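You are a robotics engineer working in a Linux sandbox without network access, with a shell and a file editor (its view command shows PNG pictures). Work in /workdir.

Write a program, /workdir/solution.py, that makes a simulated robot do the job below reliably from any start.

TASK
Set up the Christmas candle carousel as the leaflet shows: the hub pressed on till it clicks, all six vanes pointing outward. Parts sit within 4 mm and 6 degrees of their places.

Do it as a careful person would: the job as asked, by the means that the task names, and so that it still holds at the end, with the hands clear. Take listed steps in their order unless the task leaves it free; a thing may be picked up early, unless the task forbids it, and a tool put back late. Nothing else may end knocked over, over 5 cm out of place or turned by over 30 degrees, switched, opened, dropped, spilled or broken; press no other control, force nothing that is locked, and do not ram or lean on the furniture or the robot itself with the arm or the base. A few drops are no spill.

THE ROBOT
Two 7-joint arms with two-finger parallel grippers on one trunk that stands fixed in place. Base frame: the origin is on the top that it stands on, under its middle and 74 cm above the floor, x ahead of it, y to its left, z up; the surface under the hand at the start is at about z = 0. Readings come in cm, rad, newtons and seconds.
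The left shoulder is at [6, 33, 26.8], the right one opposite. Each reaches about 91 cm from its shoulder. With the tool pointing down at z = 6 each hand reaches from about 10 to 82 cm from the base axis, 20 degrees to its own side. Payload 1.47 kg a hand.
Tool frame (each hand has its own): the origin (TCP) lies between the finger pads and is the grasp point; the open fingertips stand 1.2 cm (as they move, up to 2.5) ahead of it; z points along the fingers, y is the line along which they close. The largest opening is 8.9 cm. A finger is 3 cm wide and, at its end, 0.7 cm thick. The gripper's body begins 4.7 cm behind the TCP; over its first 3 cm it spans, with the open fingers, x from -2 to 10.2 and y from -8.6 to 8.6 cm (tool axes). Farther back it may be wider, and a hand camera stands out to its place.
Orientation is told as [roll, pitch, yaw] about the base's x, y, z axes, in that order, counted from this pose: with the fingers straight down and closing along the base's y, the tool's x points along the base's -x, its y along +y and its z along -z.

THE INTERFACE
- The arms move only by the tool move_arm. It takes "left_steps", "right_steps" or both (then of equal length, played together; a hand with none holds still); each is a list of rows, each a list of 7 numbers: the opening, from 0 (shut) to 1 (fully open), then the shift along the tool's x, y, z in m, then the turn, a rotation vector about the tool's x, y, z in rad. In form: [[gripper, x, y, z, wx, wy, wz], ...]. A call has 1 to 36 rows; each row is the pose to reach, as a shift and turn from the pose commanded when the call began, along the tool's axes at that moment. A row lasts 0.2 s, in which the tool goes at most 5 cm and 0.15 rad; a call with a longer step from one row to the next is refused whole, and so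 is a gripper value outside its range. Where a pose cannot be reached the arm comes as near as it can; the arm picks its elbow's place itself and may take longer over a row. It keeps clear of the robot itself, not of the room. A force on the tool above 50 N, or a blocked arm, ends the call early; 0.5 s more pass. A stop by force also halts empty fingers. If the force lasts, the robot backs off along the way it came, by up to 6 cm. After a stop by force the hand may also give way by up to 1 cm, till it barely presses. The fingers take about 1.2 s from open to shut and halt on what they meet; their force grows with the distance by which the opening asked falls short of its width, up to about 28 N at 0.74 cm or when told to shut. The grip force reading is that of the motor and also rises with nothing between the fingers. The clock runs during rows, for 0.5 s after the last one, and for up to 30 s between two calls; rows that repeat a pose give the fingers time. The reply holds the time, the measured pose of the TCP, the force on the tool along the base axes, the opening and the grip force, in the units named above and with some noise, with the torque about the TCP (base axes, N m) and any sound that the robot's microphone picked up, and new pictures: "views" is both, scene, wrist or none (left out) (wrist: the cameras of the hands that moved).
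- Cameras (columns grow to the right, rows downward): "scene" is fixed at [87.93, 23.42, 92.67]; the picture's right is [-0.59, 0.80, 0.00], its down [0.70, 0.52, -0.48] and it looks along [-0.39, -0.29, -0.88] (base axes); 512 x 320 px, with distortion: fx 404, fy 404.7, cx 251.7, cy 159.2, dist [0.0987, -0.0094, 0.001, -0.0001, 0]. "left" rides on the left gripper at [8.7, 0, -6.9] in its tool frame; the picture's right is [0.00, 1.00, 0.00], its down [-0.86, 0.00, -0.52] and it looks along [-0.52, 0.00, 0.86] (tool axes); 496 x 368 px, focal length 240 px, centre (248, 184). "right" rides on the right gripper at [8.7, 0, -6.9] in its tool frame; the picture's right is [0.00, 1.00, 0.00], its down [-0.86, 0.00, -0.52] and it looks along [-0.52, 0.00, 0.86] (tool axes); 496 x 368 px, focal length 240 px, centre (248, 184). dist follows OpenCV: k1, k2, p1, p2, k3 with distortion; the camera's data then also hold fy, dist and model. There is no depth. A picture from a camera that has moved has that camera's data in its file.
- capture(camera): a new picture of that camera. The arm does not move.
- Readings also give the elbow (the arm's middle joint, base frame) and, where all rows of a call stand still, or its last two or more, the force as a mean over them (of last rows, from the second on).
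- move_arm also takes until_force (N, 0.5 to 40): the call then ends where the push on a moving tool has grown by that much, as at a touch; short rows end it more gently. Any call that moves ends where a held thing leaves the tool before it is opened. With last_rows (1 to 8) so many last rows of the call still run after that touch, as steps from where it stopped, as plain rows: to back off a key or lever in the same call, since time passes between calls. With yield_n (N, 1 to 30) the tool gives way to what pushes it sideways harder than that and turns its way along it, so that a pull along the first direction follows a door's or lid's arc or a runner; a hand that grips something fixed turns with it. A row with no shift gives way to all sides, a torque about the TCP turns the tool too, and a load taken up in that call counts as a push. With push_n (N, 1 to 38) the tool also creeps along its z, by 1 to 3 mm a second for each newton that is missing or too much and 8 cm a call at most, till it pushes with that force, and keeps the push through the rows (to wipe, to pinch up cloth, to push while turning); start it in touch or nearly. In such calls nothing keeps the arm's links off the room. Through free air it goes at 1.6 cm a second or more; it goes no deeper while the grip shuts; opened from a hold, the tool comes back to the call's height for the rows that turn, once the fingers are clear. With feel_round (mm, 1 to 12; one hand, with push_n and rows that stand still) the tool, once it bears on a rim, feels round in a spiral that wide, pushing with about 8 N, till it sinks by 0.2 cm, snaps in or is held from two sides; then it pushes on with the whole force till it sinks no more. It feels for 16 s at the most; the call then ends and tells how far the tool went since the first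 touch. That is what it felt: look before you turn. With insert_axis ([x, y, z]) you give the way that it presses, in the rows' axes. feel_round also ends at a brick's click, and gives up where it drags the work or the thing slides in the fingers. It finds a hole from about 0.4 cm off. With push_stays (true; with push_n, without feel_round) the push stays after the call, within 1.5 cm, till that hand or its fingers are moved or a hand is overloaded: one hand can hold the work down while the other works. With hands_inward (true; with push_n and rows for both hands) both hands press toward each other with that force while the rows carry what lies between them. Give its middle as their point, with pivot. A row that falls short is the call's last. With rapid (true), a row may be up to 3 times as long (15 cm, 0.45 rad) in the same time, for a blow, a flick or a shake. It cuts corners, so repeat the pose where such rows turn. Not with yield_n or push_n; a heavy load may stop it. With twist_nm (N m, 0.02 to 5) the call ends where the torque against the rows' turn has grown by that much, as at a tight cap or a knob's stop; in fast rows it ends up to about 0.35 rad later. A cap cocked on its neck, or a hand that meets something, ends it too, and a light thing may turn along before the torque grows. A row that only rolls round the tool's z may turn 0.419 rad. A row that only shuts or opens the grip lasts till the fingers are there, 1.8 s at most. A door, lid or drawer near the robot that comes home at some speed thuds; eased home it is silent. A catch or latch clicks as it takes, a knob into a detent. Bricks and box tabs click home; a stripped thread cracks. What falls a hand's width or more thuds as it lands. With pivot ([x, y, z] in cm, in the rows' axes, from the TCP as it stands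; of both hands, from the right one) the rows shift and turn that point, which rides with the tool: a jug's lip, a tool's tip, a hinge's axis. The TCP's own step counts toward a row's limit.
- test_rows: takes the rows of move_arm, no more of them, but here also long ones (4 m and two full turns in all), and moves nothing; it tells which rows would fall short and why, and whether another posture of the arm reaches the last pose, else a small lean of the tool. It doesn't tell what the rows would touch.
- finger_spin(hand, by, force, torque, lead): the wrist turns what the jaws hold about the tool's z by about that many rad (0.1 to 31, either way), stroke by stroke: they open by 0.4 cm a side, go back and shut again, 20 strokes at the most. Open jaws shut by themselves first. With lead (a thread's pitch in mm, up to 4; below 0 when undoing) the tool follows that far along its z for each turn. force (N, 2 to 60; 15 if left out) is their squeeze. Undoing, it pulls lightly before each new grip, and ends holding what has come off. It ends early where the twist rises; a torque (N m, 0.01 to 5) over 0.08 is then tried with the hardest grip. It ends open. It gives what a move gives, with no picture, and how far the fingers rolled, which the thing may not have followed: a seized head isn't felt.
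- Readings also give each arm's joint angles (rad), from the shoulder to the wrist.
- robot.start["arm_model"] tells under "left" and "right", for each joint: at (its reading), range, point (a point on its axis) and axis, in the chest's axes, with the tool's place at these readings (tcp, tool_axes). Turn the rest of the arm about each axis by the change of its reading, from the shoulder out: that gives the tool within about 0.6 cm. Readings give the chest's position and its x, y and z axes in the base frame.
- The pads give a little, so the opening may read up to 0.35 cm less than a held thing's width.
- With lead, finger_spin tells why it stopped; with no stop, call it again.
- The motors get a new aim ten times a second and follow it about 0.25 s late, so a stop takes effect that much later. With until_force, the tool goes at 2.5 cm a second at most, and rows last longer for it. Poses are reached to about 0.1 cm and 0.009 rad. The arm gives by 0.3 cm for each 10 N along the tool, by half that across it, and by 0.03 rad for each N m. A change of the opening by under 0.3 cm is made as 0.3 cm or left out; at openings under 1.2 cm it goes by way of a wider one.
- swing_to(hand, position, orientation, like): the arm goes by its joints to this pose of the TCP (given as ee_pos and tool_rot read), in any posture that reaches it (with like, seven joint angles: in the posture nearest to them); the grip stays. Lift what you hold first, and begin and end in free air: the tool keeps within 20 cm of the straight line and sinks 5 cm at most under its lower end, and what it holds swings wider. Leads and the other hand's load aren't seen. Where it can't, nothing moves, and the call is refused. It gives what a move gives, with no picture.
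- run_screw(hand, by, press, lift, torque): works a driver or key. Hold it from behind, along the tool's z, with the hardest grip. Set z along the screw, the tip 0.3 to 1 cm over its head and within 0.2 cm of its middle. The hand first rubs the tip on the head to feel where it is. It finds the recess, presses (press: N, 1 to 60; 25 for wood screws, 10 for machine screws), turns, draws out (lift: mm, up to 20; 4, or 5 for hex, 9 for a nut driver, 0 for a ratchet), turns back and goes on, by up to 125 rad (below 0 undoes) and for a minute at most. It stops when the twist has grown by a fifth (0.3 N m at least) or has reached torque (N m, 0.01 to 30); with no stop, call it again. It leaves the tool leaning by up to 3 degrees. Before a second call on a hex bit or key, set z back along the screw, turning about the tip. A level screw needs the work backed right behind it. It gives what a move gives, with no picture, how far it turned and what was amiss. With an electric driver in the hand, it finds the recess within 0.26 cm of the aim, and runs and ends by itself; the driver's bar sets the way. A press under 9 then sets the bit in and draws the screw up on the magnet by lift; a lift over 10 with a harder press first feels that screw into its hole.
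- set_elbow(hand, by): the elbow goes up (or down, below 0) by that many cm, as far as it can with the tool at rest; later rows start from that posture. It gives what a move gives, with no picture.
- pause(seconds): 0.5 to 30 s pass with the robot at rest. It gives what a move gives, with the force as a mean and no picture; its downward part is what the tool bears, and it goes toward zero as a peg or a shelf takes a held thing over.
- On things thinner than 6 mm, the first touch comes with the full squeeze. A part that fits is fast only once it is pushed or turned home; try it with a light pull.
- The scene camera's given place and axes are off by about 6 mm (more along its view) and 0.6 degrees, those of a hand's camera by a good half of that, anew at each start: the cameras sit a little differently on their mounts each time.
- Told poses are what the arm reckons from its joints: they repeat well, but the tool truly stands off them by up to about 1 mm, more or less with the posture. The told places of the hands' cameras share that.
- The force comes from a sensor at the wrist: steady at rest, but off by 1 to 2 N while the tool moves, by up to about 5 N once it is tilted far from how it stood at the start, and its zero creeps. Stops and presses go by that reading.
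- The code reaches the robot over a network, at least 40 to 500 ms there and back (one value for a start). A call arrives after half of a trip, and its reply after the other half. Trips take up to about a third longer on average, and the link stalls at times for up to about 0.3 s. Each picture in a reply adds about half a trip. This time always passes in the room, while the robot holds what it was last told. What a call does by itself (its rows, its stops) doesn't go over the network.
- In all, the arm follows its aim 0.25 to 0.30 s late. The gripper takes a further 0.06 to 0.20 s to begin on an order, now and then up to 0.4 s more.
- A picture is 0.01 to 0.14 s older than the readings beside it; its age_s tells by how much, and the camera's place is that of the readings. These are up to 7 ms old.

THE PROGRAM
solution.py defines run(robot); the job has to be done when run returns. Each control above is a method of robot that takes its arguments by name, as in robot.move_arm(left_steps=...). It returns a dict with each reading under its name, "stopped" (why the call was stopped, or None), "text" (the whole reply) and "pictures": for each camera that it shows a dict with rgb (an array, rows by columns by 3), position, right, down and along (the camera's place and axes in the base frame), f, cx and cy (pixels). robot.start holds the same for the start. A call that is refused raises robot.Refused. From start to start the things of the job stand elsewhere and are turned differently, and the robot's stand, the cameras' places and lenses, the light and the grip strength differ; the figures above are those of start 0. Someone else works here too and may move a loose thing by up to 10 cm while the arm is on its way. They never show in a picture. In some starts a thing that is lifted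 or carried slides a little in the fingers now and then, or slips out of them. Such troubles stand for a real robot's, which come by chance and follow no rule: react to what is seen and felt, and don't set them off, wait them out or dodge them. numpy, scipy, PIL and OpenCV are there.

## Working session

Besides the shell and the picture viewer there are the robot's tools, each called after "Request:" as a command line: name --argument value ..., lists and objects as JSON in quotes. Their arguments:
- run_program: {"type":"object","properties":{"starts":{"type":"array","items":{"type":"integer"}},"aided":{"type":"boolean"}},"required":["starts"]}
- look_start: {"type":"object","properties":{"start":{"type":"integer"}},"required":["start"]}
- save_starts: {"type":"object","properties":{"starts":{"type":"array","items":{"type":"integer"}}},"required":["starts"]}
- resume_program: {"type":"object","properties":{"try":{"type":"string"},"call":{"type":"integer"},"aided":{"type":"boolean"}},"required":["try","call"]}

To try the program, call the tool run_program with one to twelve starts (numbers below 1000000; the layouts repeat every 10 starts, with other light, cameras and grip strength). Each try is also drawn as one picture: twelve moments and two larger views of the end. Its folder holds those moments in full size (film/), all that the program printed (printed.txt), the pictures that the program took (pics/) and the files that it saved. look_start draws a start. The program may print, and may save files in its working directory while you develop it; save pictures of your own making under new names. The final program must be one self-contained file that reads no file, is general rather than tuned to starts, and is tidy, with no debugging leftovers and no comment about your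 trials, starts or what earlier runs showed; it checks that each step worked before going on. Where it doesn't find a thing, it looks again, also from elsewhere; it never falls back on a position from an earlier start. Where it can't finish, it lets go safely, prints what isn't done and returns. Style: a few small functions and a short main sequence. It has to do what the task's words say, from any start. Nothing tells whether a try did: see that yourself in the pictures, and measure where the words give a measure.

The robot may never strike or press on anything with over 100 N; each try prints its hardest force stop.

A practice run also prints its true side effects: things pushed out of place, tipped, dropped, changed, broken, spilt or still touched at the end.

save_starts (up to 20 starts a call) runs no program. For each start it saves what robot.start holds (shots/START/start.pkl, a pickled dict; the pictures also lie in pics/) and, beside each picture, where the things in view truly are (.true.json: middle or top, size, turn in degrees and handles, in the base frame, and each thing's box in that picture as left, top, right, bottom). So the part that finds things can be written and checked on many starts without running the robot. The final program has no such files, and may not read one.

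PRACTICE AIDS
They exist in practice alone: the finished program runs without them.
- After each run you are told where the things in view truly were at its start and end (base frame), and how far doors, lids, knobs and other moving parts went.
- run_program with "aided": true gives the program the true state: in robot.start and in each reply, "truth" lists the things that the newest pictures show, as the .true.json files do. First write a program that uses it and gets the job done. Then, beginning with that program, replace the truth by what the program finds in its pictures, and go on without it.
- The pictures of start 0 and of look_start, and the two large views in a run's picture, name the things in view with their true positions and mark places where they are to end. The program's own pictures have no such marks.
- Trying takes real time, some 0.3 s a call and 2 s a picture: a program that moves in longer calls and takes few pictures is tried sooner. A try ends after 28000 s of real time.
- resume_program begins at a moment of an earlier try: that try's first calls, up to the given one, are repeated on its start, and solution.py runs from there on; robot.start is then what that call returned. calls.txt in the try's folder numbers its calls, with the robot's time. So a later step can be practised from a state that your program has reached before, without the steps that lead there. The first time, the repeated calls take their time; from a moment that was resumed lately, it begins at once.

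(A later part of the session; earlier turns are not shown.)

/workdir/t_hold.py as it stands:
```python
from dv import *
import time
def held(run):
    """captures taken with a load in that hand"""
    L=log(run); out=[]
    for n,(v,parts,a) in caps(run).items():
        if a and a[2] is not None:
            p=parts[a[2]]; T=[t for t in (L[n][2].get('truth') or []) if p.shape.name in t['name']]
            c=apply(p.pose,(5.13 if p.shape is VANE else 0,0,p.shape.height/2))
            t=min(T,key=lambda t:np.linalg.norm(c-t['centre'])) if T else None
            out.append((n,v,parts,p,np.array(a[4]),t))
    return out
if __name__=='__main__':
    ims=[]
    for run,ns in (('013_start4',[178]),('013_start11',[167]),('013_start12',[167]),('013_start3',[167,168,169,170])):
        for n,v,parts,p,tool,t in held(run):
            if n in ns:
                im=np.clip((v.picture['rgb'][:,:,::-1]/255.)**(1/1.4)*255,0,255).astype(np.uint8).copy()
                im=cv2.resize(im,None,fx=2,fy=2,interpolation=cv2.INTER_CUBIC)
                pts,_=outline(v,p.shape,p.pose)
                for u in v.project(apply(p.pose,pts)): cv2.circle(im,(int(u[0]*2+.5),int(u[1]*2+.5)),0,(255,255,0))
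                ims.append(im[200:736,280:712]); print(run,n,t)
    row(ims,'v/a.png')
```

```bash
cd /workdir && cat src/c_fit.py src/d_arm.py
```

```text
# ---------------------------------------------------------------- measuring

def finger_solids(gap):
    tip = 2.5 - 1.3 * (gap / 8.9) ** 3
    return [Solid(block((-1.6, 1.6), sorted((side * inner, side * outer)), zs))
            for side in (-1, 1)
            for inner, outer, zs in ((gap / 2, gap / 2 + 0.9, (-4, tip)), (gap / 2, gap / 2 + 2.6, (-6, tip - 3)))]


class View:
    """One picture. `mount` corrects the camera's told pose and is shared by all views of a hand."""

    def __init__(self, picture, mount, tool=None, gap=8.9):
        self.picture, self.mount, self.tool = picture, mount, tool
        self.fingers = [] if tool is None else finger_solids(gap)
        axes = np.column_stack([picture[name] for name in ("right", "down", "along")])
        self.told = pose(picture["position"], Rotation.from_matrix(axes).as_rotvec())
        self.rgb = cv2.GaussianBlur(np.asarray(picture["rgb"], np.float32), (0, 0), 0.7)
        self.slopes = [cv2.Sobel(self.rgb, -1, dx, 1 - dx, scale=0.125) for dx in (1, 0)]
        self.hue = -np.diff(np.log(self.rgb + 3), axis=2)
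        self.clear = np.pad(np.ones(np.array(self.rgb.shape[:2]) - 4, np.float32), 2)
        for finger in self.fingers:
            cv2.fillConvexPoly(self.clear, cv2.convexHull(self.project(apply(tool, finger.corners)).astype(np.int32)), 0)

    def camera(self):
        return self.told @ pose(self.mount[:3], self.mount[3:])

    def project(self, points):
        local = apply(inv(self.camera()), points)
        flat = local[..., :2] / np.maximum(local[..., 2:], 0.5)
        lens = self.picture
        if "dist" in lens:
            square = np.minimum((flat ** 2).sum(axis=-1, keepdims=True), 2)
            flat = flat * (1 + lens["dist"][0] * square + lens["dist"][1] * square ** 2)
        return flat * (lens["f"], lens.get("fy", lens["f"])) + (lens["cx"] - 0.5, lens["cy"] - 0.5)

    def shows(self, points):
        """Which points lie inside the picture and are not behind the fingers."""
        pixels = self.project(points)
        seen = ((pixels > 4) & (pixels < np.array(self.rgb.shape[1::-1]) - 5)).all(axis=1)
        for finger in self.fingers:
            into = inv(self.tool)
            seen &= ~finger.hides(apply(into, self.camera()[:3, 3]), apply(into, points), 0.05)
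        return seen

    def likeness(self, pixels, colour):
        """From 0 to 1: how well these pixels have the colour."""
        hue, (low, high) = sample(self.hue, pixels), np.array(COLOURS[colour])
        return np.clip(1 - np.maximum(low - hue, hue - high).max(axis=-1) / 0.08, 0, 1)

    def edge_strength(self, pixels, normals):
        """Colour step across the normals at these pixels."""
        dx, dy = (sample(image, pixels) for image in self.slopes)
        nx, ny = normals[..., :1], normals[..., 1:]
        across, along = np.linalg.norm(dx * nx + dy * ny, axis=-1), np.linalg.norm(dx * ny - dy * nx, axis=-1)
        return np.maximum(across - 0.5 * along, 0)

    def edge_weight(self, pixels, strength):
        """From 0 to 1: how far a step of this strength stands out of the grain."""
        grain = 1.4 + 0.045 * sample(self.rgb, pixels).mean(axis=-1)
        return strength ** 2 / (strength ** 2 + grain ** 2)


def sample(image, pixels):
    flat = pixels.reshape(-1, 1, 2).astype(np.float32)
    values = [cv2.remap(image, flat[i:i + 30000], None, cv2.INTER_LINEAR, borderMode=cv2.BORDER_REPLICATE)
              for i in range(0, len(flat), 30000)]
    return np.concatenate(values).reshape(pixels.shape[:-1] + image.shape[2:])


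def hidden(view, points, bodies, margin=0.1):
    """Which points lie behind one of the bodies, given as (shape, pose) and grown by the margin."""
    behind = np.zeros(len(points), bool)
    for shape, where in bodies:
        eye, local = apply(inv(where), view.camera()[:3, 3]), apply(inv(where), points)
        for solid in shape.solids:
            behind |= solid.hides(eye, local, margin)
    return behind


def outline(view, shape, where, others=()):
    """Visible points on the shape's edges (in its own frame) and their normals in the picture."""
    loops = [solid.corners[cv2.convexHull(view.project(apply(where, solid.corners)).astype(np.float32),
                                          returnPoints=False)[:, 0]] for solid in shape.solids] + shape.marks
    starts, ends = np.vstack(loops), np.vstack([np.roll(loop, -1, axis=0) for loop in loops])
    run = view.project(apply(where, ends)) - view.project(apply(where, starts))
    length = np.linalg.norm(run, axis=1) + 1e-6
    count = np.clip(np.round(length / 2.5), 1, 60).astype(int)
    edge = np.repeat(np.arange(len(count)), count)
    part = np.concatenate([(np.arange(n) + 0.5) / n for n in count])[:, None]
    points = starts[edge] + part * (ends - starts)[edge]
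    normals = (run[:, ::-1] * (1, -1) / length[:, None])[edge]
    placed = apply(where, points)
    seen = (view.shows(placed) & (length[edge] > 0.5)
            & ~hidden(view, placed, [(shape, where)], -0.04) & ~hidden(view, placed, others))
    return points[seen], normals[seen]


def nearest_edges(view, pixels, normals, reach):
    """For each outline point the best edge along its normal: its offset in pixels and a weight."""
    steps = np.arange(-reach - 0.5, reach + 0.6, 0.5)
    strength = view.edge_strength(pixels[:, None] + steps[:, None] * normals[:, None], normals[:, None])
    middle = strength[:, 1:-1]
    peaks = (middle >= strength[:, :-2]) & (middle > strength[:, 2:])
    best = 1 + np.argmax(peaks * np.sqrt(middle) * np.exp(-(steps[1:-1] / reach) ** 2), axis=1)
    before, at, after = (strength[np.arange(len(best)), best + k] for k in (-1, 0, 1))
    offset = steps[best] + np.clip(0.25 * (before - after) / np.minimum(before - 2 * at + after, -1e-6), -0.5, 0.5)
    return offset, peaks.any(axis=1) * view.edge_weight(pixels, at)


NARROW = (5, 4, 3, 2, 2, 1.5)  # how far edges are looked for in each round of a fit, in pixels
WIDE = (14, 11, 8, 6) + NARROW[1:]


def adjust(sights, values, spreads, reaches=NARROW):
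    """Fits `values` so that outlines lie on edges; `spreads` says how far each is trusted to be off.

    sights(values) lists (view, shape, pose, others). Returns the values and the share of edges found.
    """
    values, spreads = np.array(values, float), np.array(spreads, float)
    first, free, share = values.copy(), np.flatnonzero(spreads), 0.0
    for reach in reaches:
        edges = [outline(*sight) for sight in sights(values)]

        def across(trial):
            return np.concatenate([(view.project(apply(where, points)) * normals).sum(axis=1)
                                   for (view, _, where, _), (points, normals) in zip(sights(trial), edges)])

        found = [nearest_edges(view, view.project(apply(where, points)), normals, reach)
                 for (view, _, where, _), (points, normals) in zip(sights(values), edges) if len(points)]
        if sum(len(offset) for offset, _ in found) < 12:
            return first, 0.0
        offset, weight = (np.concatenate(column) for column in zip(*found))
        slope = np.column_stack([(across(values + 1e-3 * spreads * (np.arange(len(values)) == i)) - across(values))
                                 / 1e-3 for i in free])
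        moved, step, miss = (values - first)[free] / spreads[free], np.zeros(len(free)), offset
        for _ in range(4):
            trust = 0.3 * weight / (1 + (miss / (0.3 * reach)) ** 2)
            step = np.linalg.solve(slope.T * trust @ slope + np.eye(len(free)), slope.T * trust @ offset - moved)
            miss = offset - slope @ step
        values[free] += step * spreads[free]
        share = np.mean(weight * (np.abs(miss) < 0.9))
    sights(values)
    return values, share


def refine(shape, views, where, spreads, others=(), about=None, **options):
    """Improves a pose. `spreads` are three shifts and three turns in the frame `about` (default: its own)."""
    about = where if about is None else about
    rest = inv(about) @ where

    def moved(values):
        return about @ pose(values[:3], values[3:]) @ rest

    values, share = adjust(lambda values: [(view, shape, moved(values), others) for view in views],
                           np.zeros(6), spreads, **options)
    return moved(values), share


def turn_to_holes(view, where, holes, others, reach):
    """Turns a pose about its axis, by up to `reach`, till the holes lie on the darkest spots."""
    def darkness(turned):
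        middles = apply(turned, holes)
        shown = view.shows(middles) & ~hidden(view, middles, others)
        inside, outside = (np.log(3 + sample(view.rgb, view.project(middles[:, None] + ring(radius, 0, count=10))).mean(axis=2))
                           for radius in (0.17, 0.6))
        return (shown * (np.percentile(outside, 30, axis=1) - inside.mean(axis=1))).sum()

    return max((where @ upright((0, 0, 0), yaw) for yaw in np.arange(-reach, reach, rad(1))), key=darkness)


# ---------------------------------------------------------------- finding

def placed_points(spots, points):
    """Points of a shape for each of the spots (x, y, z, yaw)."""
    cos, sin = np.cos(spots[:, 3:]), np.sin(spots[:, 3:])
    x, y, z = np.transpose(points)
    return spots[:, None, :3] + np.stack([cos * x - sin * y, sin * x + cos * y, z + 0 * cos], axis=-1)


def colour_scores(views, spots, colour, points):
    total, seen = 0, 0
    for view in views:
        pixels = view.project(placed_points(spots, points))
        clear = sample(view.clear, pixels)
        total, seen = total + (clear * view.likeness(pixels, colour)).sum(axis=1), seen + clear.sum(axis=1)
    return total / np.maximum(seen, len(points))


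def edge_scores(views, spots, shape):
    """How well the outline meets edges at each spot; spots that lie close together share one outline."""
    total, seen = np.zeros(len(spots)), np.zeros(len(spots))
    tiles = np.unique(np.round(spots / (6, 6, 1, 0.4)), axis=0, return_inverse=True)[1].ravel()
    for members in (np.flatnonzero(tiles == tile) for tile in range(tiles.max() + 1)):
        middle = spots[members].mean(axis=0)
        for view in views:
            points, normals = outline(view, shape, upright(middle[:3], middle[3]))
            if len(points) > 8:
                every = 1 + len(points) // 60
                pixels = view.project(placed_points(spots[members], points[::every]))
                total[members] += every * view.edge_weight(pixels, view.edge_strength(pixels, normals[::every])).sum(axis=1)
                seen[members] += len(points)
    return total / np.maximum(seen, 40)


def search(shape, views, around, reach, count=1):
    """Poses of up to `count` parts of this shape that stand within `reach` (x, y) of a point, best first."""
    step = shape.step
    yaws = np.arange(0, shape.period - 0.01, rad(6)) if shape.period else [0.0]
    spots = np.stack(np.meshgrid(*(around[i] + np.arange(-reach[i], reach[i], step) for i in (0, 1)),
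                                 [shape.rest], yaws), axis=-1).reshape(-1, 4)
    colours = np.ones(len(spots))
    for colour, least, points in shape.probes:
        score = colour_scores(views, spots, colour, points)
        spots, colours = spots[score > least], (colours * score)[score > least]
        if not len(spots):
            return []
    scores, fits, found = colours ** 0.5 * edge_scores(views, spots, shape), [], []
    for _ in range(4 * count + 3):
        if not scores.any():
            break
        best = spots[np.argmax(scores)]
        where, share = refine(shape, views, upright(best[:3], best[3]), shape.flat(0.4, 0.08))
        spot = np.array([[*where[:3, 3], yaw_of(where)]])
        colour = np.prod([colour_scores(views, spot, colour, points) for colour, _, points in shape.probes])
        fits += [(share * colour, where)] if share > 0.3 else []
        scores[np.linalg.norm(spots[:, :2] - best[:2], axis=1) < 0.4 * shape.spacing] = 0
    for _, where in sorted(fits, key=lambda fit: -fit[0]):
        if all(distance(where, other) > shape.spacing for other in found):
            found.append(where)
    return found[:count]


# ---------------------------------------------------------------- moving

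FINGERTIP = 2.55  # from the TCP, when shut


class Trouble(Exception):
    """A step did not go as planned."""


class Part:
    def __init__(self, shape, where):
        self.shape, self.pose, self.seated = shape, where, False
        self.carried = []  # the parts that are seated on this one
        self.grip = None  # the tool's pose for taking it, in its own frame
        self.origin = where  # where it was taken from
        self.place = np.eye(4)  # where it belongs, in the base's frame

    def move(self, where):
        for part in self.carried:
            part.move(where @ inv(self.pose) @ part.pose)
        self.pose = where

    def grasp(self):
        return self.pose @ self.grip


def raised(where, height):
    return shift(z=height) @ where


def heading(tool):
    return np.arctan2(-tool[0, 1], tool[1, 1])


def blend(start, end, part, swing=0.0):
    """The pose `part` of the way from start to end, going `swing` round the vertical on the way."""
    rest = turn_of(inv(upright((0, 0, 0), swing) @ start) @ end)
    between = upright((0, 0, 0), swing * part) @ start @ pose(turn=rest * part)
    between[:3, 3] = (1 - part) * start[:3, 3] + part * end[:3, 3]
    return between


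def line(start, end, step):
    count = int(np.ceil(max(distance(start, end) / step, angle_between(start, end) / 0.13, 1)))
    return [blend(start, end, k / count) for k in range(1, count + 1)]


def gripper_points(gap):
    """The lowest points of the fingers, their links, the body and the camera, in the tool's frame."""
    half = gap / 2
    fingers = [(x, side * y, z) for x in (-1.6, 0, 1.6) for side in (-1, 1)
               for y, z in ((half, 2.5), (half + 0.8, 2.5), (half + 2.2, -0.3), (half + 4.2, -2.5))]
    body = [(x, y, z) for xs, half_width, z in (((-2.5, 3), 4.7, -4.3), ((3, 10.8), 1.4, -6.5), ((-5.8, -2.5), 3, -8.1))
            for x in np.linspace(*xs, 6) for y in np.linspace(-half_width, half_width, 7)]
    return np.vstack([fingers, body])


class Skyline:
    """Map of the heights of parts, each widened by a margin."""

    CORNER, CELL = np.array([0.0, -90.0]), 0.25

    def __init__(self, parts, margin, floor):
        heights = np.full((720, 400), floor, np.float32)
        bodies = [apply(part.pose, solid.corners) for part in parts for solid in part.shape.solids]
        for body in sorted(bodies, key=lambda corners: corners[:, 2].max()):
            cv2.fillConvexPoly(heights, cv2.convexHull(self.cells(body)), max(floor, float(body[:, 2].max())))
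        size = 2 * round(margin / self.CELL) + 1
        self.heights = cv2.dilate(heights, cv2.getStructuringElement(cv2.MORPH_ELLIPSE, (size, size)))

    def cells(self, points):
        return np.round((points[:, :2] - self.CORNER) / self.CELL).astype(np.int32)

    def clearance(self, points):
        column, row = np.clip(self.cells(points), 0, (399, 719)).T
        return (points[:, 2] - self.heights[row, column]).min()


class Arm:
    def __init__(self, robot, side):
        self.robot, self.side, self.sign = robot, side, 1 if side == "left" else -1
        self.shoulder = np.add(robot.start["chest position"], robot.start["arm_model"][side]["point"][0])
        self.mount, self.opening = np.zeros(6), 1.0
        self.load, self.hold = None, None  # the part in the fingers and its pose in the tool's frame
        self.sounds = []
        self.read(robot.start)
        self.command = self.pose  # rows count from the commanded pose, which the readings scatter about

    def read(self, reply):
        roll, pitch, yaw = reply[self.side + "_tool_rot"]
        self.pose = tool_pose(reply[self.side + "_ee_pos"], yaw, pitch, roll)
        self.gap, self.force = reply[self.side + "_finger_gap"], np.array(reply[self.side + "_contact_force"])
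        self.wrist_angle = reply[self.side + "_joint angles"][6]
        self.sounds += [str(reply["heard"])] if reply.get("heard") else []
        if self.load:
            self.load.move(self.pose @ self.hold)

    def clicked(self):
        return any(word in sound for sound in self.sounds for word in ("snap", "click"))

    def look(self):
        return View(self.robot.capture(camera=self.side)["pictures"][self.side], self.mount, self.pose, self.gap)

    def call(self, poses, **options):
        """One call with a row for each pose. Returns why it was stopped, if it was."""
        steps = [inv(self.command) @ where for where in poses + poses[-1:]]
        rows = [[float(v) for v in (self.opening, *step[:3, 3] / 100, *turn_of(step))] for step in steps]
        try:
            reply = self.robot.move_arm(**{self.side + "_steps": rows}, **options)
        except self.robot.Refused as refusal:
            raise Trouble(f"a move was refused: {refusal}")
        force = self.force
        self.read(reply)
        if reply["stopped"] or "push_n" in options:
            self.command = self.pose
        elif self.force[2] - force[2] > 2:
            self.command = poses[-1]
        else:
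            error = distance(self.pose, poses[-1])
            self.command = blend(poses[-1], self.pose, max(0.25, error ** 2 / (error ** 2 + 0.015)))
        return reply["stopped"]

    def follow(self, poses, **options):
        """Goes through the poses. Returns whether a touch that was asked for ended it."""
        while poses:
            turns_far = max(angle_between(self.command, where) for where in poses[:35]) > 2.9
            count = 20 if turns_far else 35
            stopped, poses = self.call(poses[:count], **options), poses[count:]
            if stopped and "as much as was asked" not in stopped:
                raise Trouble(stopped)
            if stopped:
                return True
        return False

    def go(self, target, step=3.0, **options):
        return self.follow(line(self.command, target, step), **options)

    def reach(self, target, step=1.5):
        """Goes straight to a pose in free air and makes sure of being there."""
        for _ in range(3):
            self.go(target, step)
            if distance(self.pose, target) < 0.15:
                return
        if distance(self.pose, target) > 0.3:
            raise Trouble(f"the {self.side} arm does not reach")

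    def set_gap(self, gap):
        self.opening = min(gap / 8.9, 1.0)
        self.follow([self.command])

    def wrist(self, tool):
        """From the shoulder to the wrist."""
        return apply(tool, (0, 0, -24.7)) - self.shoulder

    def twist(self, tool):
        """The tool's heading, counted from the one at which the last joint is in the middle of its range."""
        x, y, _ = self.wrist(tool)
        return wrap(heading(tool) - np.pi - np.arctan2(y, x))

    def swing_towards(self, target):
        """The turn round the vertical that keeps the last joint within its range."""
        joint = self.sign * self.wrist_angle
        rough = self.twist(target) - joint - wrap(self.twist(self.pose) - joint)
        return rough + wrap(heading(target) - heading(self.pose) - rough)

    def travel(self, target, parts):
        """Goes up, over whatever stands in the way, and down to the target."""
        skyline = Skyline([part for part in parts if part is not self.load], margin=2.0, floor=5.0)
        body = gripper_points(max(self.gap, 8.9 * self.opening))
        if self.load:
            body = np.vstack([body, apply(self.hold, self.load.shape.points)])
        swing = self.swing_towards(target)
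        count = int(max(np.linalg.norm((target - self.pose)[:2, 3]) / 1.0, abs(swing) / 0.06,
                        angle_between(self.pose, target) / 0.06)) + 1
        way = [blend(self.pose, target, k / count, swing) for k in range(count + 1)]
        level = np.array([where[2, 3] for where in way])
        need = level + [max(0, 1.5 - skyline.clearance(apply(where, body))) for where in way]
        need = (need - 0.8 * np.abs(np.subtract.outer(range(count + 1), range(count + 1)))).max(axis=1)
        need = np.minimum(np.maximum.accumulate(need), np.maximum.accumulate(need[::-1])[::-1])
        way = [raised(where, lift) for where, lift in zip(way, need - level)]
        way = [self.command] + way[:-1:2] + [way[-1]]
        self.follow([where for start, end in zip(way, way[1:]) for where in line(start, end, 3.2)])
        if distance(way[-1], target) > 0.01 and self.go(target, 0.5, until_force=8):
            self.go(way[-1])
            raise Trouble(f"the {self.side} hand met something on its way down")
        if distance(self.pose, target) > 1.0:
            raise Trouble(f"the {self.side} arm does not reach")
```

```bash
cd /workdir && cat src/e_job.py; cat devhook.py
```

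```text
# ---------------------------------------------------------------- the bench

KIT = {TURNTABLE: 1, TREE: 2, PILLAR: 2, BEAM: 1, CANDLE: 4, HUB: 1, VANE: 6}


class Bench:
    """The two arms and what is known of the parts."""

    def __init__(self, robot):
        self.robot, self.arms = robot, [Arm(robot, "left"), Arm(robot, "right")]
        self.base, self.parts = None, []

    def loose(self, shape):
        return [part for part in self.parts if part.shape is shape and not part.seated]

    def around(self, part):
        """The parts that may hide this one."""
        return [(other.shape, other.pose) for other in self.parts if other is not part and other is not self.base
                and np.linalg.norm((other.pose - part.pose)[:2, 3]) < 16]

    def measure(self, part, views, spreads, **options):
        """The part's pose as these views show it, and the share of its outline that they bear out."""
        shape, others = part.shape, self.around(part)
        where, share = refine(shape, views, part.pose, spreads, others, **options)
        if len(part.carried) < len(shape.holes):
            where = turn_to_holes(views[-1], where, shape.holes, others, shape.period / 2)
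            where, share = refine(shape, views, where, spreads, others, **options)
        return where, share

    def park(self, arm):
        rest = tool_pose(arm.shoulder * (1, 1.3, 0) + (38, 0, 30), np.pi)
        if distance(arm.pose, rest) > 2:
            arm.travel(rest, self.parts)

    def make_room(self, arm):
        self.park(self.arms[arm is self.arms[0]])

    def view_from(self, arm, offset, yaw=np.pi):
        """A picture from a place told from the middle of the base."""
        arm.travel(tool_pose(self.base.pose[:3, 3] + offset, yaw), self.parts)
        return arm.look()


def find_base(bench):
    def views():
        for arm in bench.arms:
            yield View(bench.robot.start["pictures"][arm.side], arm.mount, arm.pose)
        for arm in bench.arms:
            bench.park(arm)
        yield View(bench.robot.capture(camera="scene")["pictures"]["scene"], np.zeros(6))
        for arm in bench.arms:
            bench.make_room(arm)
            arm.travel(tool_pose((54, 14 * arm.sign, 32), np.pi), [])
            yield arm.look()

    for view in views():
        for where in search(BASE, [view], (50, 0), (22, 45)):
            if view.shows(apply(where, BASE.points)).mean() > 0.7:
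                return Part(BASE, where)
    raise Trouble("the base was not found")


def calibrate(bench, arm):
    """Works out how the hand's camera sits, from views all round the base. Returns wide views of the kit."""
    bench.make_room(arm)
    close = [bench.view_from(arm, (-2.5 * np.cos(yaw), -2.5 * np.sin(yaw), height), yaw)
             for yaw, height in zip(arm.sign * rad([90, 180, 270, 180]), (21, 13, 21, 24))]
    wide = [bench.view_from(arm, (5, arm.sign * side, 29)) for side in (14, 34)]
    start = (search(BASE, close[3:], bench.base.pose[:2, 3], (4, 4)) or [bench.base.pose])[0]

    def sights(values):
        arm.mount[:] = values[:6]
        bench.base.pose = start @ pose(values[6:9], values[9:])
        return [(view, BASE, bench.base.pose, ()) for view in close + wide[:1]]

    _, share = adjust(sights, np.zeros(12), [0.4] * 3 + [0.008] * 3 + [0.6, 0.6, 0.02, 0.002, 0.002, 0.03], WIDE)
    if share < 0.45:
        raise Trouble(f"the {arm.side} camera could not be calibrated")
    return wide


def survey(bench, views):
    """Finds all the loose parts, looking again from elsewhere for any that are missing."""
    for yaw in (None, 135, 225):
        for arm in bench.arms if yaw else ():
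            bench.make_room(arm)
            views = views[1:] + [bench.view_from(arm, (3, 24 * arm.sign, 27), rad(yaw))]
        for shape, count in KIT.items():
            if len(bench.loose(shape)) < count:
                found = search(shape, views, bench.base.pose[:2, 3], (22, 50), count)
                bench.parts = [part for part in bench.parts if part.shape is not shape]
                bench.parts += [Part(shape, where) for where in found]
        missing = [shape.name for shape, count in KIT.items() if len(bench.loose(shape)) < count]
        if not missing:
            return
    raise Trouble("not found: " + ", ".join(missing))


# ---------------------------------------------------------------- one part

def alike(shape, where):
    """The poses in which a part is the same as in this one."""
    return [where @ upright((0, 0, 0), yaw) for yaw in np.arange(0, TURN - 0.01, shape.period or TURN / 12)]


def open_gap(shape):
    return min(shape.width + 1.6, 8.9)


def grips(shape):
    return [tool_pose(shape.grip, yaw, shape.lean) for yaw in ((0, np.pi) if shape is VANE else (0,))]


def strain(arm, take, put):
    """Grows with the reach, which lowers the elbow towards the leaflet, and with the twist of the wrist."""
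    reaches = np.array([np.linalg.norm(arm.wrist(tool)[:2]) - 0.3 * arm.wrist(tool)[2] for tool in (take, put)])
    twists = np.array([arm.twist(take), arm.twist(put)])
    return (reaches.max() + 0.3 * reaches.sum() + abs(twists[0] - twists[1])
            + np.abs(twists).sum() + 40 * np.maximum(np.abs(twists) - 2.3, 0).sum())


def plan(bench, shape, host, seats):
    """Chooses the nearest part with room for the gripper, and the arm, grip and seat that strain least."""
    goals = [seat @ upright((0, 0, 0), yaw) for seat in seats for yaw in ((0,) if shape.period in (0, TURN) else (0, np.pi))]
    for part in sorted(bench.loose(shape), key=lambda part: distance(part.pose, host.pose)):
        skyline, options = Skyline([other for other in bench.parts if other is not part], margin=1.0, floor=-9.0), []
        for where, (rank, grip) in product(alike(shape, part.pose), enumerate(grips(shape))):
            room = skyline.clearance(apply(where @ grip, gripper_points(open_gap(shape))))
            options += [(strain(arm, where @ grip, host.pose @ goal @ grip) + 20 * max(0, 1 - room) + 15 * rank,
                         where, grip, arm, goal) for goal, arm in product(goals, bench.arms) if room > 0]
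        if options:
            _, part.pose, part.grip, arm, goal = min(options, key=lambda option: option[0])
            return part, arm, goal
    raise Trouble(f"there is no room to take a {shape.name}")


def relocate(bench, arm, part):
    """Searches for a part that is no longer where it was."""
    views, (x, y) = [], part.pose[:2, 3]
    known = [other.pose for other in bench.parts if other is not part and other.shape is part.shape]
    for yaw, reach in ((180, 14), (140, 14), (220, 25)):
        arm.travel(tool_pose((x + 1, y, 27), rad(yaw)), bench.parts)
        views.append(arm.look())
        for where in search(part.shape, views, (x, y), (reach, reach), len(known) + 1):
            if all(distance(where, other) > 1.5 for other in known):
                return part.move(min(alike(part.shape, where), key=lambda same: angle_between(same, part.pose)))
    raise Trouble(f"the {part.shape.name} is gone")


def hover(shape):
    """How far the hand rises to clear a part and see it."""
    return max(6, shape.height - shape.grip[2] + 4)


def pick(bench, arm, part):
    shape = part.shape
    arm.opening = open_gap(shape) / 8.9
    arm.travel(raised(part.grasp(), hover(shape)), bench.parts)
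    where, share = bench.measure(part, [arm.look()], shape.flat(0.2, 0.03))
    if share < 0.4 or distance(where, part.pose) > 0.6:
        relocate(bench, arm, part)
        raise Trouble(f"the {shape.name} has moved")
    part.pose = part.origin = where
    if not arm.go(raised(part.grasp(), 4), 0.5, until_force=6):
        arm.go(part.grasp(), 0.5, until_force=6)
    if distance(arm.pose, part.grasp()) > 0.3:
        raise Trouble(f"the fingers met something beside the {shape.name}")
    arm.set_gap(0)
    if abs(arm.gap - shape.width) > 0.35:
        arm.set_gap(open_gap(shape))
        raise Trouble(f"the fingers missed the {shape.name}")
    arm.load, arm.hold = part, inv(part.grip)
    arm.go(raised(arm.pose, 3), 0.5)


def check_hold(bench, arm, view):
    """Measures how the part sits in the fingers, where it may have slid."""
    part = arm.load
    spin = 0.03 if part.shape in (TURNTABLE, HUB) else 0.002
    where, share = bench.measure(part, [view], (0.05, 0.12, 0.05, 0.02, 0.004, spin), about=arm.pose)
    slid, better = bench.measure(part, [view], (0.2, 0.12, 0.6, 0.02, 0.06, spin), about=arm.pose, reaches=WIDE)
    part.pose = slid if better > share + 0.07 else where
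    arm.hold = inv(arm.pose) @ part.pose


def aim(bench, arm, host, seat):
    """Brings the part near its seat and measures both in one picture."""
    shape = arm.load.shape
    aside = {BEAM: shift(y=5 * arm.sign), HUB: shift(x=6)}.get(shape, shift())
    if shape is VANE and arm.load.grip[0, 0] > 0:
        aside = shift(-2.6, 6.5)
    spreads = (0.1, 0.1, 0, 0, 0, 0.005) if host is bench.base else host.shape.free(0.1, 0.03, 0.01, 0.05)
    for _ in range(2):
        arm.travel(raised(host.pose @ seat @ aside @ inv(arm.hold), shape.depth + 3), bench.parts)
        view = arm.look()
        where, share = bench.measure(host, [view], spreads)
        if share > 0.4:
            host.move(where)
            return check_hold(bench, arm, view)
        relocate(bench, arm, bench.base)
    raise Trouble(f"the {host.shape.name} is not to be seen")


NUDGES = [(0, 0), (0, 0), (1, 0), (-1, 0), (0, 1), (0, -1), (2, 0), (-2, 0), (0, 2), (0, -2)]


def lower(arm, where, nudge):
    """Lowers the load to a pose, by touch. Returns whether it got there; if not, it is lifted again."""
    tool, depth = where @ inv(arm.hold), arm.load.shape.depth
    tool[:3, 3] += apply(upright((0, 0, 0), heading(tool)), (0.1 * nudge[0], 0.08 * nudge[1], 0))
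    arm.reach(raised(tool, depth + 0.5))
    arm.go(raised(tool, -0.25), 0.1, until_force=7)
    home = arm.pose[2, 3] - tool[2, 3] < 0.35
    arm.go(raised(arm.command, arm.pose[2, 3] - arm.command[2, 3]) if home else raised(tool, depth + 1))
    return home


def insert(bench, arm, host, seat):
    """Lowers the load into its seat. Where it lands on the rim it is tried again, a little aside."""
    for nudge in NUDGES:
        aim(bench, arm, host, seat)
        if lower(arm, host.pose @ seat, nudge):
            return
    raise Trouble(f"the {arm.load.shape.name} does not go in")


def square_up(bench, arm, host):
    """The rotor turns at a touch. This turns it back to the leaflet's heading, by the part just put in."""
    off = wrap(yaw_of(host.pose) - yaw_of(bench.base.pose @ host.place))
    if host.shape.holes and abs(off) > rad(1.5):
        back = upright(host.pose[:3, 3], -off) @ shift(*-host.pose[:3, 3])
        arm.follow([blend(arm.command, back @ arm.command, k / 6) for k in range(1, 7)], until_force=6)
        host.move(back @ host.pose)


def press_home(arm, hub):
    """Presses on the hub's knob with the shut fingers, harder and harder, till it clicks."""
    on_knob = tool_pose(apply(hub.pose, (0, 0, HUB.height + FINGERTIP)), heading(arm.pose))
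    arm.reach(raised(on_knob, 1))
    arm.set_gap(0)
    arm.go(raised(on_knob, -1), 0.1, until_force=6)
    for force in (15, 25, 33, 38, 38):
        if not arm.clicked():
            arm.follow([arm.command] * 8, push_n=force)
    arm.go(raised(on_knob, 4), 0.5)
    return arm.clicked()


def release(arm):
    shape, arm.load = arm.load.shape, None
    arm.set_gap(open_gap(shape))
    arm.go(raised(arm.pose, hover(shape)), 1.0)


def in_place(bench, part, goal, views):
    """Measures a part that has been let go. Returns whether it sits at the goal."""
    part.pose, share = bench.measure(part, views, part.shape.free(0.1, 0.1, 0.015, 0.04))
    turned = angle_between(part.pose, goal) if part.shape.period else lean_of(part.pose)
    return share > 0.35 and distance(part.pose, goal) < 0.35 and turned < rad(5.5)


def empty_hand(bench, arm):
    """Puts back what the hand still holds, and draws the hand up."""
    if arm.load:
        arm.set_gap(0)
        if arm.gap > arm.load.shape.width - 0.35:
            arm.travel(raised(arm.load.origin @ inv(arm.hold), arm.load.shape.depth + 3), bench.parts)
            any(lower(arm, arm.load.origin, nudge) for nudge in NUDGES)
        return release(arm)
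    arm.go(raised(arm.pose, 4), 0.5, until_force=8)


def fit_one(bench, arm, part, host, seat):
    bench.make_room(arm)
    pick(bench, arm, part)
    arm.sounds.clear()
    insert(bench, arm, host, seat)
    square_up(bench, arm, host)
    release(arm)
    if not in_place(bench, part, host.pose @ seat, [arm.look()]):
        raise Trouble(f"the {part.shape.name} does not sit right")
    if part.shape is HUB and not any(press_home(arm, part) for _ in range(3)):
        raise Trouble("the hub does not click")
    part.seated, part.place = True, host.place @ seat
    host.carried.append(part)


def install(bench, shape, host, seats):
    """Fills the seats, which are told in the host's frame, with parts of this shape. Returns the last."""
    for _ in range(len(seats) + 5):
        part, arm, seat = plan(bench, shape, host, seats)
        try:
            fit_one(bench, arm, part, host, seat)
            seats = [other for other in seats if distance(other, seat) > 1]
        except Trouble as trouble:
            print("Trying again:", trouble)
            empty_hand(bench, arm)
        if not seats:
            return part
    raise Trouble(f"a {shape.name} could not be fitted")


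# ---------------------------------------------------------------- the job

def seat_at(shape, x, y, top, yaw=0.0):
    """The seat in a hole whose rim is at `top`. A round part is held with the camera away from `yaw`."""
    return upright((x, y, top - shape.depth), yaw)


def assemble(bench):
    base = bench.base
    turntable = install(bench, TURNTABLE, base, [seat_at(TURNTABLE, 0, 0, 4.3)])
    install(bench, TREE, turntable, [seat_at(TREE, x, y, 3.15, np.arctan2(-y, -x)) for x, y in TREE_HOLES])
    install(bench, PILLAR, base, [seat_at(PILLAR, x, y, 3.47, np.arctan2(-y, -x)) for x, y in SOCKETS])
    beam = install(bench, BEAM, base, [upright((0, 0, 15.27), TURN / 4)])
    for side in (CUPS[:2], CUPS[2:]):
        install(bench, CANDLE, base, [seat_at(CANDLE, x, y, 3.66, np.arctan2(0, -x)) for x, y in side])
    hub = install(bench, HUB, beam, [seat_at(HUB, 0, 0, 4.3)])
    # The side away from the waiting vanes is filled first, so that no blade stands over them.
    holes = sorted(VANE_HOLES, key=lambda hole: -sum(distance(hub.pose @ hole, vane.pose) for vane in bench.loose(VANE)))
    for side in (holes[:3], holes[3:]):
        install(bench, VANE, hub, [hole @ seat_at(VANE, 0, 0, 2.0) for hole in side])


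def run(robot):
    bench = Bench(robot)
    try:
        bench.base = find_base(bench)
        bench.base.pose = upright(bench.base.pose[:3, 3], wrap(yaw_of(bench.base.pose), np.pi))
        bench.parts = [bench.base]
        survey(bench, [view for arm in bench.arms for view in calibrate(bench, arm)])
        assemble(bench)
    except Trouble as trouble:
        print("Not finished:", trouble)
    for arm in bench.arms:
        bench.park(arm)


# ---- development logging
import time as _time, pickle as _pickle
np.set_printoptions(precision=2, suppress=True, linewidth=200)
_S = {'n': 0, 'truth': [], 'bench': None}
def _p(w): return f"{w[:3,3]} yaw{np.degrees(yaw_of(w)):.1f} tilt{np.degrees(w[:2,2]).round(1)}"
def _true(shape, w):
    c = apply(w, (5.13 if shape is VANE else 0, 0, shape.height / 2))
    T = [t for t in _S['truth'] if shape.name in t['name']]
    if not T: return ''
    t = min(T, key=lambda t: np.linalg.norm(c - t['centre']))
    return f" TRUE-est {t['centre'] - c} yaw{t['yaw']} tilt{t['tilt']}"
def _dump():
    b = _S['bench']
    if b and b.base:
        st = dict(parts=[(p.shape.name, p.pose.tolist(), p.seated, [b.parts.index(c) for c in p.carried]) for p in b.parts], places=[p.place.tolist() for p in b.parts], grips=[None if p.grip is None else p.grip.tolist() for p in b.parts], origins=[p.origin.tolist() for p in b.parts],
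                  arms=[(a.mount.tolist(), a.opening, b.parts.index(a.load) if a.load in b.parts else None, None if a.hold is None else a.hold.tolist(), a.pose.tolist(), a.gap) for a in b.arms])
        _pickle.dump(st, open(f"st{_S['n']:03d}.pkl", 'wb'))
class _Rob:
    def __init__(s, r): s._r = r; s.start = r.start; s.Refused = r.Refused
    def __getattr__(s, name):
        def call(**kw):
            if name == 'capture': _dump()
            r = getattr(s._r, name)(**kw); _S['n'] += 1
            if r.get('truth'): _S['truth'] = r['truth']['things'] if isinstance(r['truth'], dict) else r['truth']
            side = 'left' if 'left_steps' in kw else 'right' if 'right_steps' in kw else None
            extra = [l for l in r['text'].split('\n') if not l.startswith(('left_', 'right_', 'time', 'chest', 'taken', 'left j', 'right j', 'pictures', 'truth'))]
            opts = {k: v for k, v in kw.items() if not k.endswith('steps') and k != 'insert_axis'}
            with open('log.pkl','ab') as f: _pickle.dump((_S['n'],name,kw,{k:v for k,v in r.items() if k not in('pictures',)}),f)
            if side and (opts or extra or _S.get('all')):
                print(f"   #{_S['n']} t{r['time']:.0f} {side[0]} {opts} {r[side+'_ee_pos']} F{r[side+'_contact_force']} g{r[side+'_finger_gap']} el{r[side+'_elbow']} j7 {r[side+'_joint angles'][6]}",
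                      ' | '.join(extra).replace('the force on the tool changed by as much as was asked; the commanded pose now lies on the row\'s line, as far along as the tool got', 'touch')[:420])
            return r
        return call
_measure = Bench.measure
def _m(self, part, views, spreads, **o):
    w, sh = _measure(self, part, views, spreads, **o)
    d = inv(part.pose) @ w
    print(f"  #{_S['n']} fit {part.shape.name} {_p(w)} moved{d[:3,3]} {np.degrees(turn_of(d)).round(1)} share {sh:.2f}" + _true(part.shape, w))
    return w, sh
Bench.measure = _m
def _wrap(name, before=None, after=None):
    f = globals()[name]
    def g(*a, **k):
        if before: before(*a, **k)
        r = f(*a, **k)
        if after: after(r, *a, **k)
        return r
    globals()[name] = g
_wrap('calibrate', after=lambda r, b, a: print('calib', a.side, (a.mount * [1, 1, 1, 57.3, 57.3, 57.3]), _p(b.base.pose)))
_wrap('survey', after=lambda r, b, v: print('survey', [(p.shape.name[:3], *p.pose[:2, 3].round(2).tolist()) for p in b.parts]))
_wrap('pick', before=lambda b, a, p: (_dump(), print(f"PICK #{_S['n']} {p.shape.name} {a.side} {_p(p.pose)}")))
_wrap('release', before=lambda a: print(f"  release #{_S['n']} at {_p(a.load.pose)}"))
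_wrap('in_place', after=lambda r, b, p, g, v: print(f"  inplace {r} {p.shape.name} off{(inv(g) @ p.pose)[:3,3]} {np.degrees(turn_of(inv(g) @ p.pose)).round(1)}"))
_init = Bench.__init__
def _i(self, robot): _init(self, robot); _S['bench'] = self
Bench.__init__ = _i
_run = run
def run(robot):
    _run(_Rob(robot)); print('cpu', _time.process_time())
```

```bash
cd /workdir && cat t_hold2.py; cat t_leaf.py; cat dv.py; cat scan.py; cat fake.py; ls runs runs/013* | head -60
```

```text
from t_hold import *
rng=np.random.default_rng(0)
def fit(p,v,parts,tool,start):
    others=[(o.shape,o.pose) for o in parts if o is not p and o.shape is not BASE and np.linalg.norm((o.pose-start)[:2,3])<16]
    pads=tool@shift(z=1.2); spin=.03 if p.shape in(TURNTABLE,HUB) else .002
    w0,s0=refine(p.shape,[v],start,(.05,.12,.05,.02,.004,spin),others,about=tool)
    F=[]
    for dz,t in product((0,.7),(0,-8,8,-17,17)):
        w=raised(pads@pose(turn=(0,rad(t),0))@inv(pads)@start,-dz)
        F.append(refine(p.shape,[v],w,(.06,.12,.5,.02,.08,spin),others,about=pads,reaches=WIDE[2:]))
    w1,s1=max(F,key=lambda f:f[1])
    return w0,s0,w1,s1
R={}
for run in ('013_start3','013_start13','013_start7','013_start4','013_start6','013_start11','013_start12'):
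    seen=set()
    for n,v,parts,p,tool,t in held(run):
        k=parts.index(p)
        if k in seen or (run[9:] not in('3','13','7') and not(t and t['tilt']>5)): continue
        seen.add(k)
        w0,s0,w1,s1=fit(p,v,parts,tool,p.pose); d=tool[:3,:3].T@(w1-w0)[:3,3]
        line_=f"{run[9:]} {p.shape.name[:4]} s{s0:.2f}/{s1:.2f} d{d[[0,2]].round(2)} {np.degrees(angle_between(w0,w1)):.0f}"
        if t and t['tilt']>5: print(line_,'true',t['tilt'],t['foot_top_z'],w1[:3,3]); continue
        for dz,a in((.4,0),(.8,3),(.1,-8),(.3,12)):
            pads=tool@shift(z=1.2); st=inv(pads@pose(turn=(0,rad(a),0))@inv(pads))@raised(w0,dz)
            u0,q0,u1,q1=fit(p,v,parts,tool,st); u=u1 if q1>q0+.1 else u0; e=(u-w0)[:3,3]
            line_+=f" | {'W' if u is u1 else 'n'} {np.hypot(*e[:2]):.2f} {e[2]:+.2f} {np.degrees(angle_between(u,w0)):.0f}"
        print(line_,flush=True)
from dv import *
C=caps('010_start0')
V=[C[n][0] for n in (4,6,8,10,12,14,17,19,21,23,25,27)]+[mkview('shots/0/pics/000_scene.png',np.zeros(6))]
def leaf(v):
    x0,y0,yaw,W,L,t,z0=v
    return np.array([apply(upright((x0,y0,z0),yaw),(-l*np.sin(t),w,l*np.cos(t))) for w,l in((-W/2,0),(W/2,0),(W/2,L),(-W/2,L))])
ims=[]
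v0=np.array([29,-5.5,0,43,33,.35,0.2])
for v in V:
    im=np.clip((v.picture['rgb'][:,:,::-1]/255.)**(1/1.3)*255,0,255).astype(np.uint8).copy()
    Q=leaf(v0);P=np.vstack([np.linspace(a,b,40) for a,b in zip(Q,np.roll(Q,-1,0))]);P=P[apply(inv(v.camera()),P)[:,2]>3]
    for u in v.project(P): cv2.circle(im,tuple(u.astype(int).tolist()),1,(0,255,0),-1)
    ims.append(cv2.resize(im,(496,368)))
cv2.imwrite('v/a.png',np.vstack([np.hstack([ims[i] for i in r]) for r in((1,4,5),(7,10,12))]))
from scipy.optimize import minimize
def score(v,views,blur):
    tot=0;Q=leaf(v)
    for vw in views:
        for a,b in zip(Q,np.roll(Q,-1,0)):
            P=np.linspace(a,b,50);ok=(apply(inv(vw.camera()),P)[:,2]>3)&vw.shows(P)
            if ok.sum()<2: continue
            uv=vw.project(P[ok]);d=uv[-1]-uv[0];n=np.array([d[1],-d[0]])/np.linalg.norm(d)
            if n@(vw.project(Q.mean(0)[None])[0]-uv.mean(0))<0:n=-n
            L=np.log(vw.rgb[...,2]+5)
            tot+=np.clip(np.mean([sample(L,uv+k*n)-sample(L,uv-k*n) for k in np.linspace(.5,blur,4)],0),0,.8).sum()
    return tot
v=v0.copy();sc=np.array([1,1,.02,1,1,.03,0])
for blur in(10,5,2.5): 
    r=minimize(lambda d:-score(v+d*sc,[V[i] for i in(1,3,4,5,7,9,10,12)],blur),np.zeros(7),method='Powell',options=dict(xtol=.02,ftol=1e-3));v=v+r.x*sc;print(v,leaf(v)[2:].round(1).tolist())
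for i in list(range(10))+[11,15,19,21,25]:
    vw=[mkview(f'shots/{i}/pics/000_{s}.png',np.zeros(6)) for s in('scene','left','right')]
    best=max((score(v+(dx,dy,0,0,0,0,0),vw,5),dx,dy) for dx in np.arange(-4,8,1) for dy in np.arange(-14,8,1))
    w=v+(best[1],best[2],0,0,0,0,0);s2=np.array([1,1,.02,0,1,0,0])
    r=minimize(lambda d:-score(w+d*s2,vw,3),np.zeros(7),method='Powell',options=dict(xtol=.02,ftol=1e-3));w=w+r.x*s2
    print(i,round(-r.fun),w.round(2),leaf(w)[2:].round(1).tolist())
from dev import *
NAMES={s.name:s for s in [BASE,*KIT]}
def caps(run):
    """(call number, view, parts, arm state) for each capture of a run"""
    d=f"/workdir/runs/{run}"
    pics=[p for p in sorted(glob.glob(d+'/pics/*.png')) if not os.path.basename(p).startswith('000')]
    calls=[int(l.split()[0]) for l in open(d+'/calls.txt') if 'capture' in l and l.split()[0].isdigit()]
    out={}
    for n,p in zip(calls[-len(pics):],pics):
        f=f'{d}/st{n-1:03d}.pkl'
        if not os.path.exists(f): continue
        st=pickle.load(open(f,'rb')); parts=[]
        for nm,w,*rest in st['parts']:
            q=Part(NAMES[nm],np.array(w)); q.seated=rest[0]; parts.append(q)
        if 'scene' in p: out[n]=(mkview(p,np.zeros(6)),parts,None); continue
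        a=st['arms']['right' in os.path.basename(p)]
        v=View(load(p),np.array(a[0]),np.array(a[4]),a[5]); v.path=p
        out[n]=(v,parts,a)
    return out
def log(run):
    f=open(f"/workdir/runs/{run}/log.pkl",'rb');L={}
    while True:
        try: n,name,kw,r=pickle.load(f); L[n]=(name,kw,r)
        except EOFError: return L
import sys,re,glob,numpy as np
for f in sorted(glob.glob(f'runs/{sys.argv[1]}*/'),key=lambda s:int(re.findall(r'start(\d+)',s)[0])):
    import os
    txt=open(f+('dev.txt' if os.path.exists(f+'dev.txt') else 'printed.txt')).read()
    out=[]
    for blk in txt.split('PICK ')[1:]:
        h=blk.split('\n')[0].split()
        tries=len(re.findall(r"until_force': 7",blk))
        fits=re.findall(r"fit (\w+) .*share ([\d.]+) TRUE-est \[(.*?)\] yaw\S+ tilt(\d+)",blk)
        e=[(float(s),np.abs(np.array(d.split(),float)).max(),int(t)) for n,s,d,t in fits if n==h[1]]
        flag=''
        if tries>1: flag+=f' x{tries}'
        if e and (max(x[1] for x in e)>0.3 or max(x[2] for x in e)>4): flag+=f' err{max(x[1] for x in e):.1f} tilt{max(x[2] for x in e)}'
        if e and min(x[0] for x in e)<0.48: flag+=f' sh{min(x[0] for x in e)}'
        for t in re.findall(r"(?:Trying again|Not finished): (.*)",blk): flag+=f' [{t}]'
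        p=re.findall(r"push_n': (\d+)",blk)
        if p: flag+=' push'+','.join(p)+(' snap' if 'snap' in blk else ' NOSNAP')
        if flag: out.append(f'{h[0]} {h[1]}{flag}')
    print(f[5:-1],len(txt.split('PICK '))-1,'|','; '.join(out))
"""kinematic stand-in to check the code paths and routes without the simulator"""
from dev import *
from t_find import TR
class Fake:
    class Refused(Exception): pass
    def __init__(s):
        s.start=pickle.load(open('shots/0/start.pkl','rb')); s.r=dict(s.start); s.n=0; s.t=0
    def move_arm(s,**k):
        side='left' if 'left_steps' in k else 'right'; rows=np.array(k[side+'_steps']); assert len(rows)<=36
        a=s.r[side+'_tool_rot'];P=tool_pose(s.r[side+'_ee_pos'],a[2],a[1],a[0]);last=P;sg=1 if side=='left' else -1;j=list(s.r[side+'_joint angles'])
        br=lambda T:np.arctan2(T[1,3]-33*sg,T[0,3]-6)
        for r in rows:
            Q=P@pose(r[1:4]*100,r[4:]);d=inv(last)@Q
            assert np.linalg.norm(d[:3,3])<5 and np.linalg.norm(turn_of(d))<.15,(d,)
            j[6]+=sg*(wrap(heading(Q)-heading(last))-br(Q)+br(last));last=Q;s.top=max(s.top,Q[2,3]);s.j=max(s.j,abs(j[6]))
        s.r=dict(s.r,stopped=None,heard='snap' if 'push_n' in k else None);s.r[side+'_ee_pos']=Q[:3,3];s.r[side+'_joint angles']=j
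        s.r[side+'_tool_rot']=Rotation.from_matrix(Q[:3,:3]@np.diag([-1,1,-1])).as_euler('xyz');s.r[side+'_finger_gap']=rows[-1,0]*8.9 or s.w
        s.n+=1;s.t+=.2*len(rows)+.8;return s.r
import dev
for dx in (0,5):
    R=Fake();R.top=R.j=0;b=Bench(R);b.base=Part(BASE,upright((46.8+dx,-13.5,1)));b.parts=[b.base]
    for S in KIT: b.parts+=[Part(S,upright((x+dx,y,S.rest),{BEAM:TURN/4,VANE:-TURN/4,HUB:TURN/4}.get(S,0))) for x,y in TR[S.name]]
    Arm.look=lambda s:None; dev.turn_to_holes=lambda v,w,*a:w; Bench.measure=lambda s,p,*a,**k:(p.pose,1)
    if not dx: pk,rl=dev.pick,dev.release
    def pick(b,a,p): R.w=p.shape.width;pk(b,a,p);R.top=0;R.j=0;print(p.shape.name,a.side,a.pose[:3,3].round(1),'yaw',round(np.degrees(heading(a.pose))),'str',round(np.linalg.norm(a.wrist(a.pose))),'tw',round(a.twist(a.pose),1),end=' -> ')
    def release(a): print(a.pose[:3,3].round(1),'yaw',round(np.degrees(heading(a.pose))),'str',round(np.linalg.norm(a.wrist(a.pose))),'tw',round(a.twist(a.pose),1),'top',round(R.top),'j',round(R.j,1));return rl(a)
    dev.pick,dev.release=pick,release
    assemble(b);print(R.n,R.t)
runs:
002_start7
003_start0
004_start0
005_start0
007_start0
008_start0
009_start0
010_start0
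011_start0
011_start1
011_start2
012_start1
013_start10
013_start11
013_start12
013_start13
013_start14
013_start3
013_start4
013_start5
013_start6
013_start7
013_start8
013_start9

runs/013_start10:
calls.txt
film
film.png
log.pkl
pics
printed.txt
solution.py
st003.pkl
st005.pkl
st007.pkl
st009.pkl
st011.pkl
st013.pkl
st016.pkl
st018.pkl
st020.pkl
st022.pkl
st024.pkl
st026.pkl
st028.pkl
st029.pkl
st035.pkl
st041.pkl
st043.pkl
st045.pkl
st052.pkl
st058.pkl
st060.pkl
st062.pkl
st070.pkl
st076.pkl
st079.pkl
st080.pkl
```

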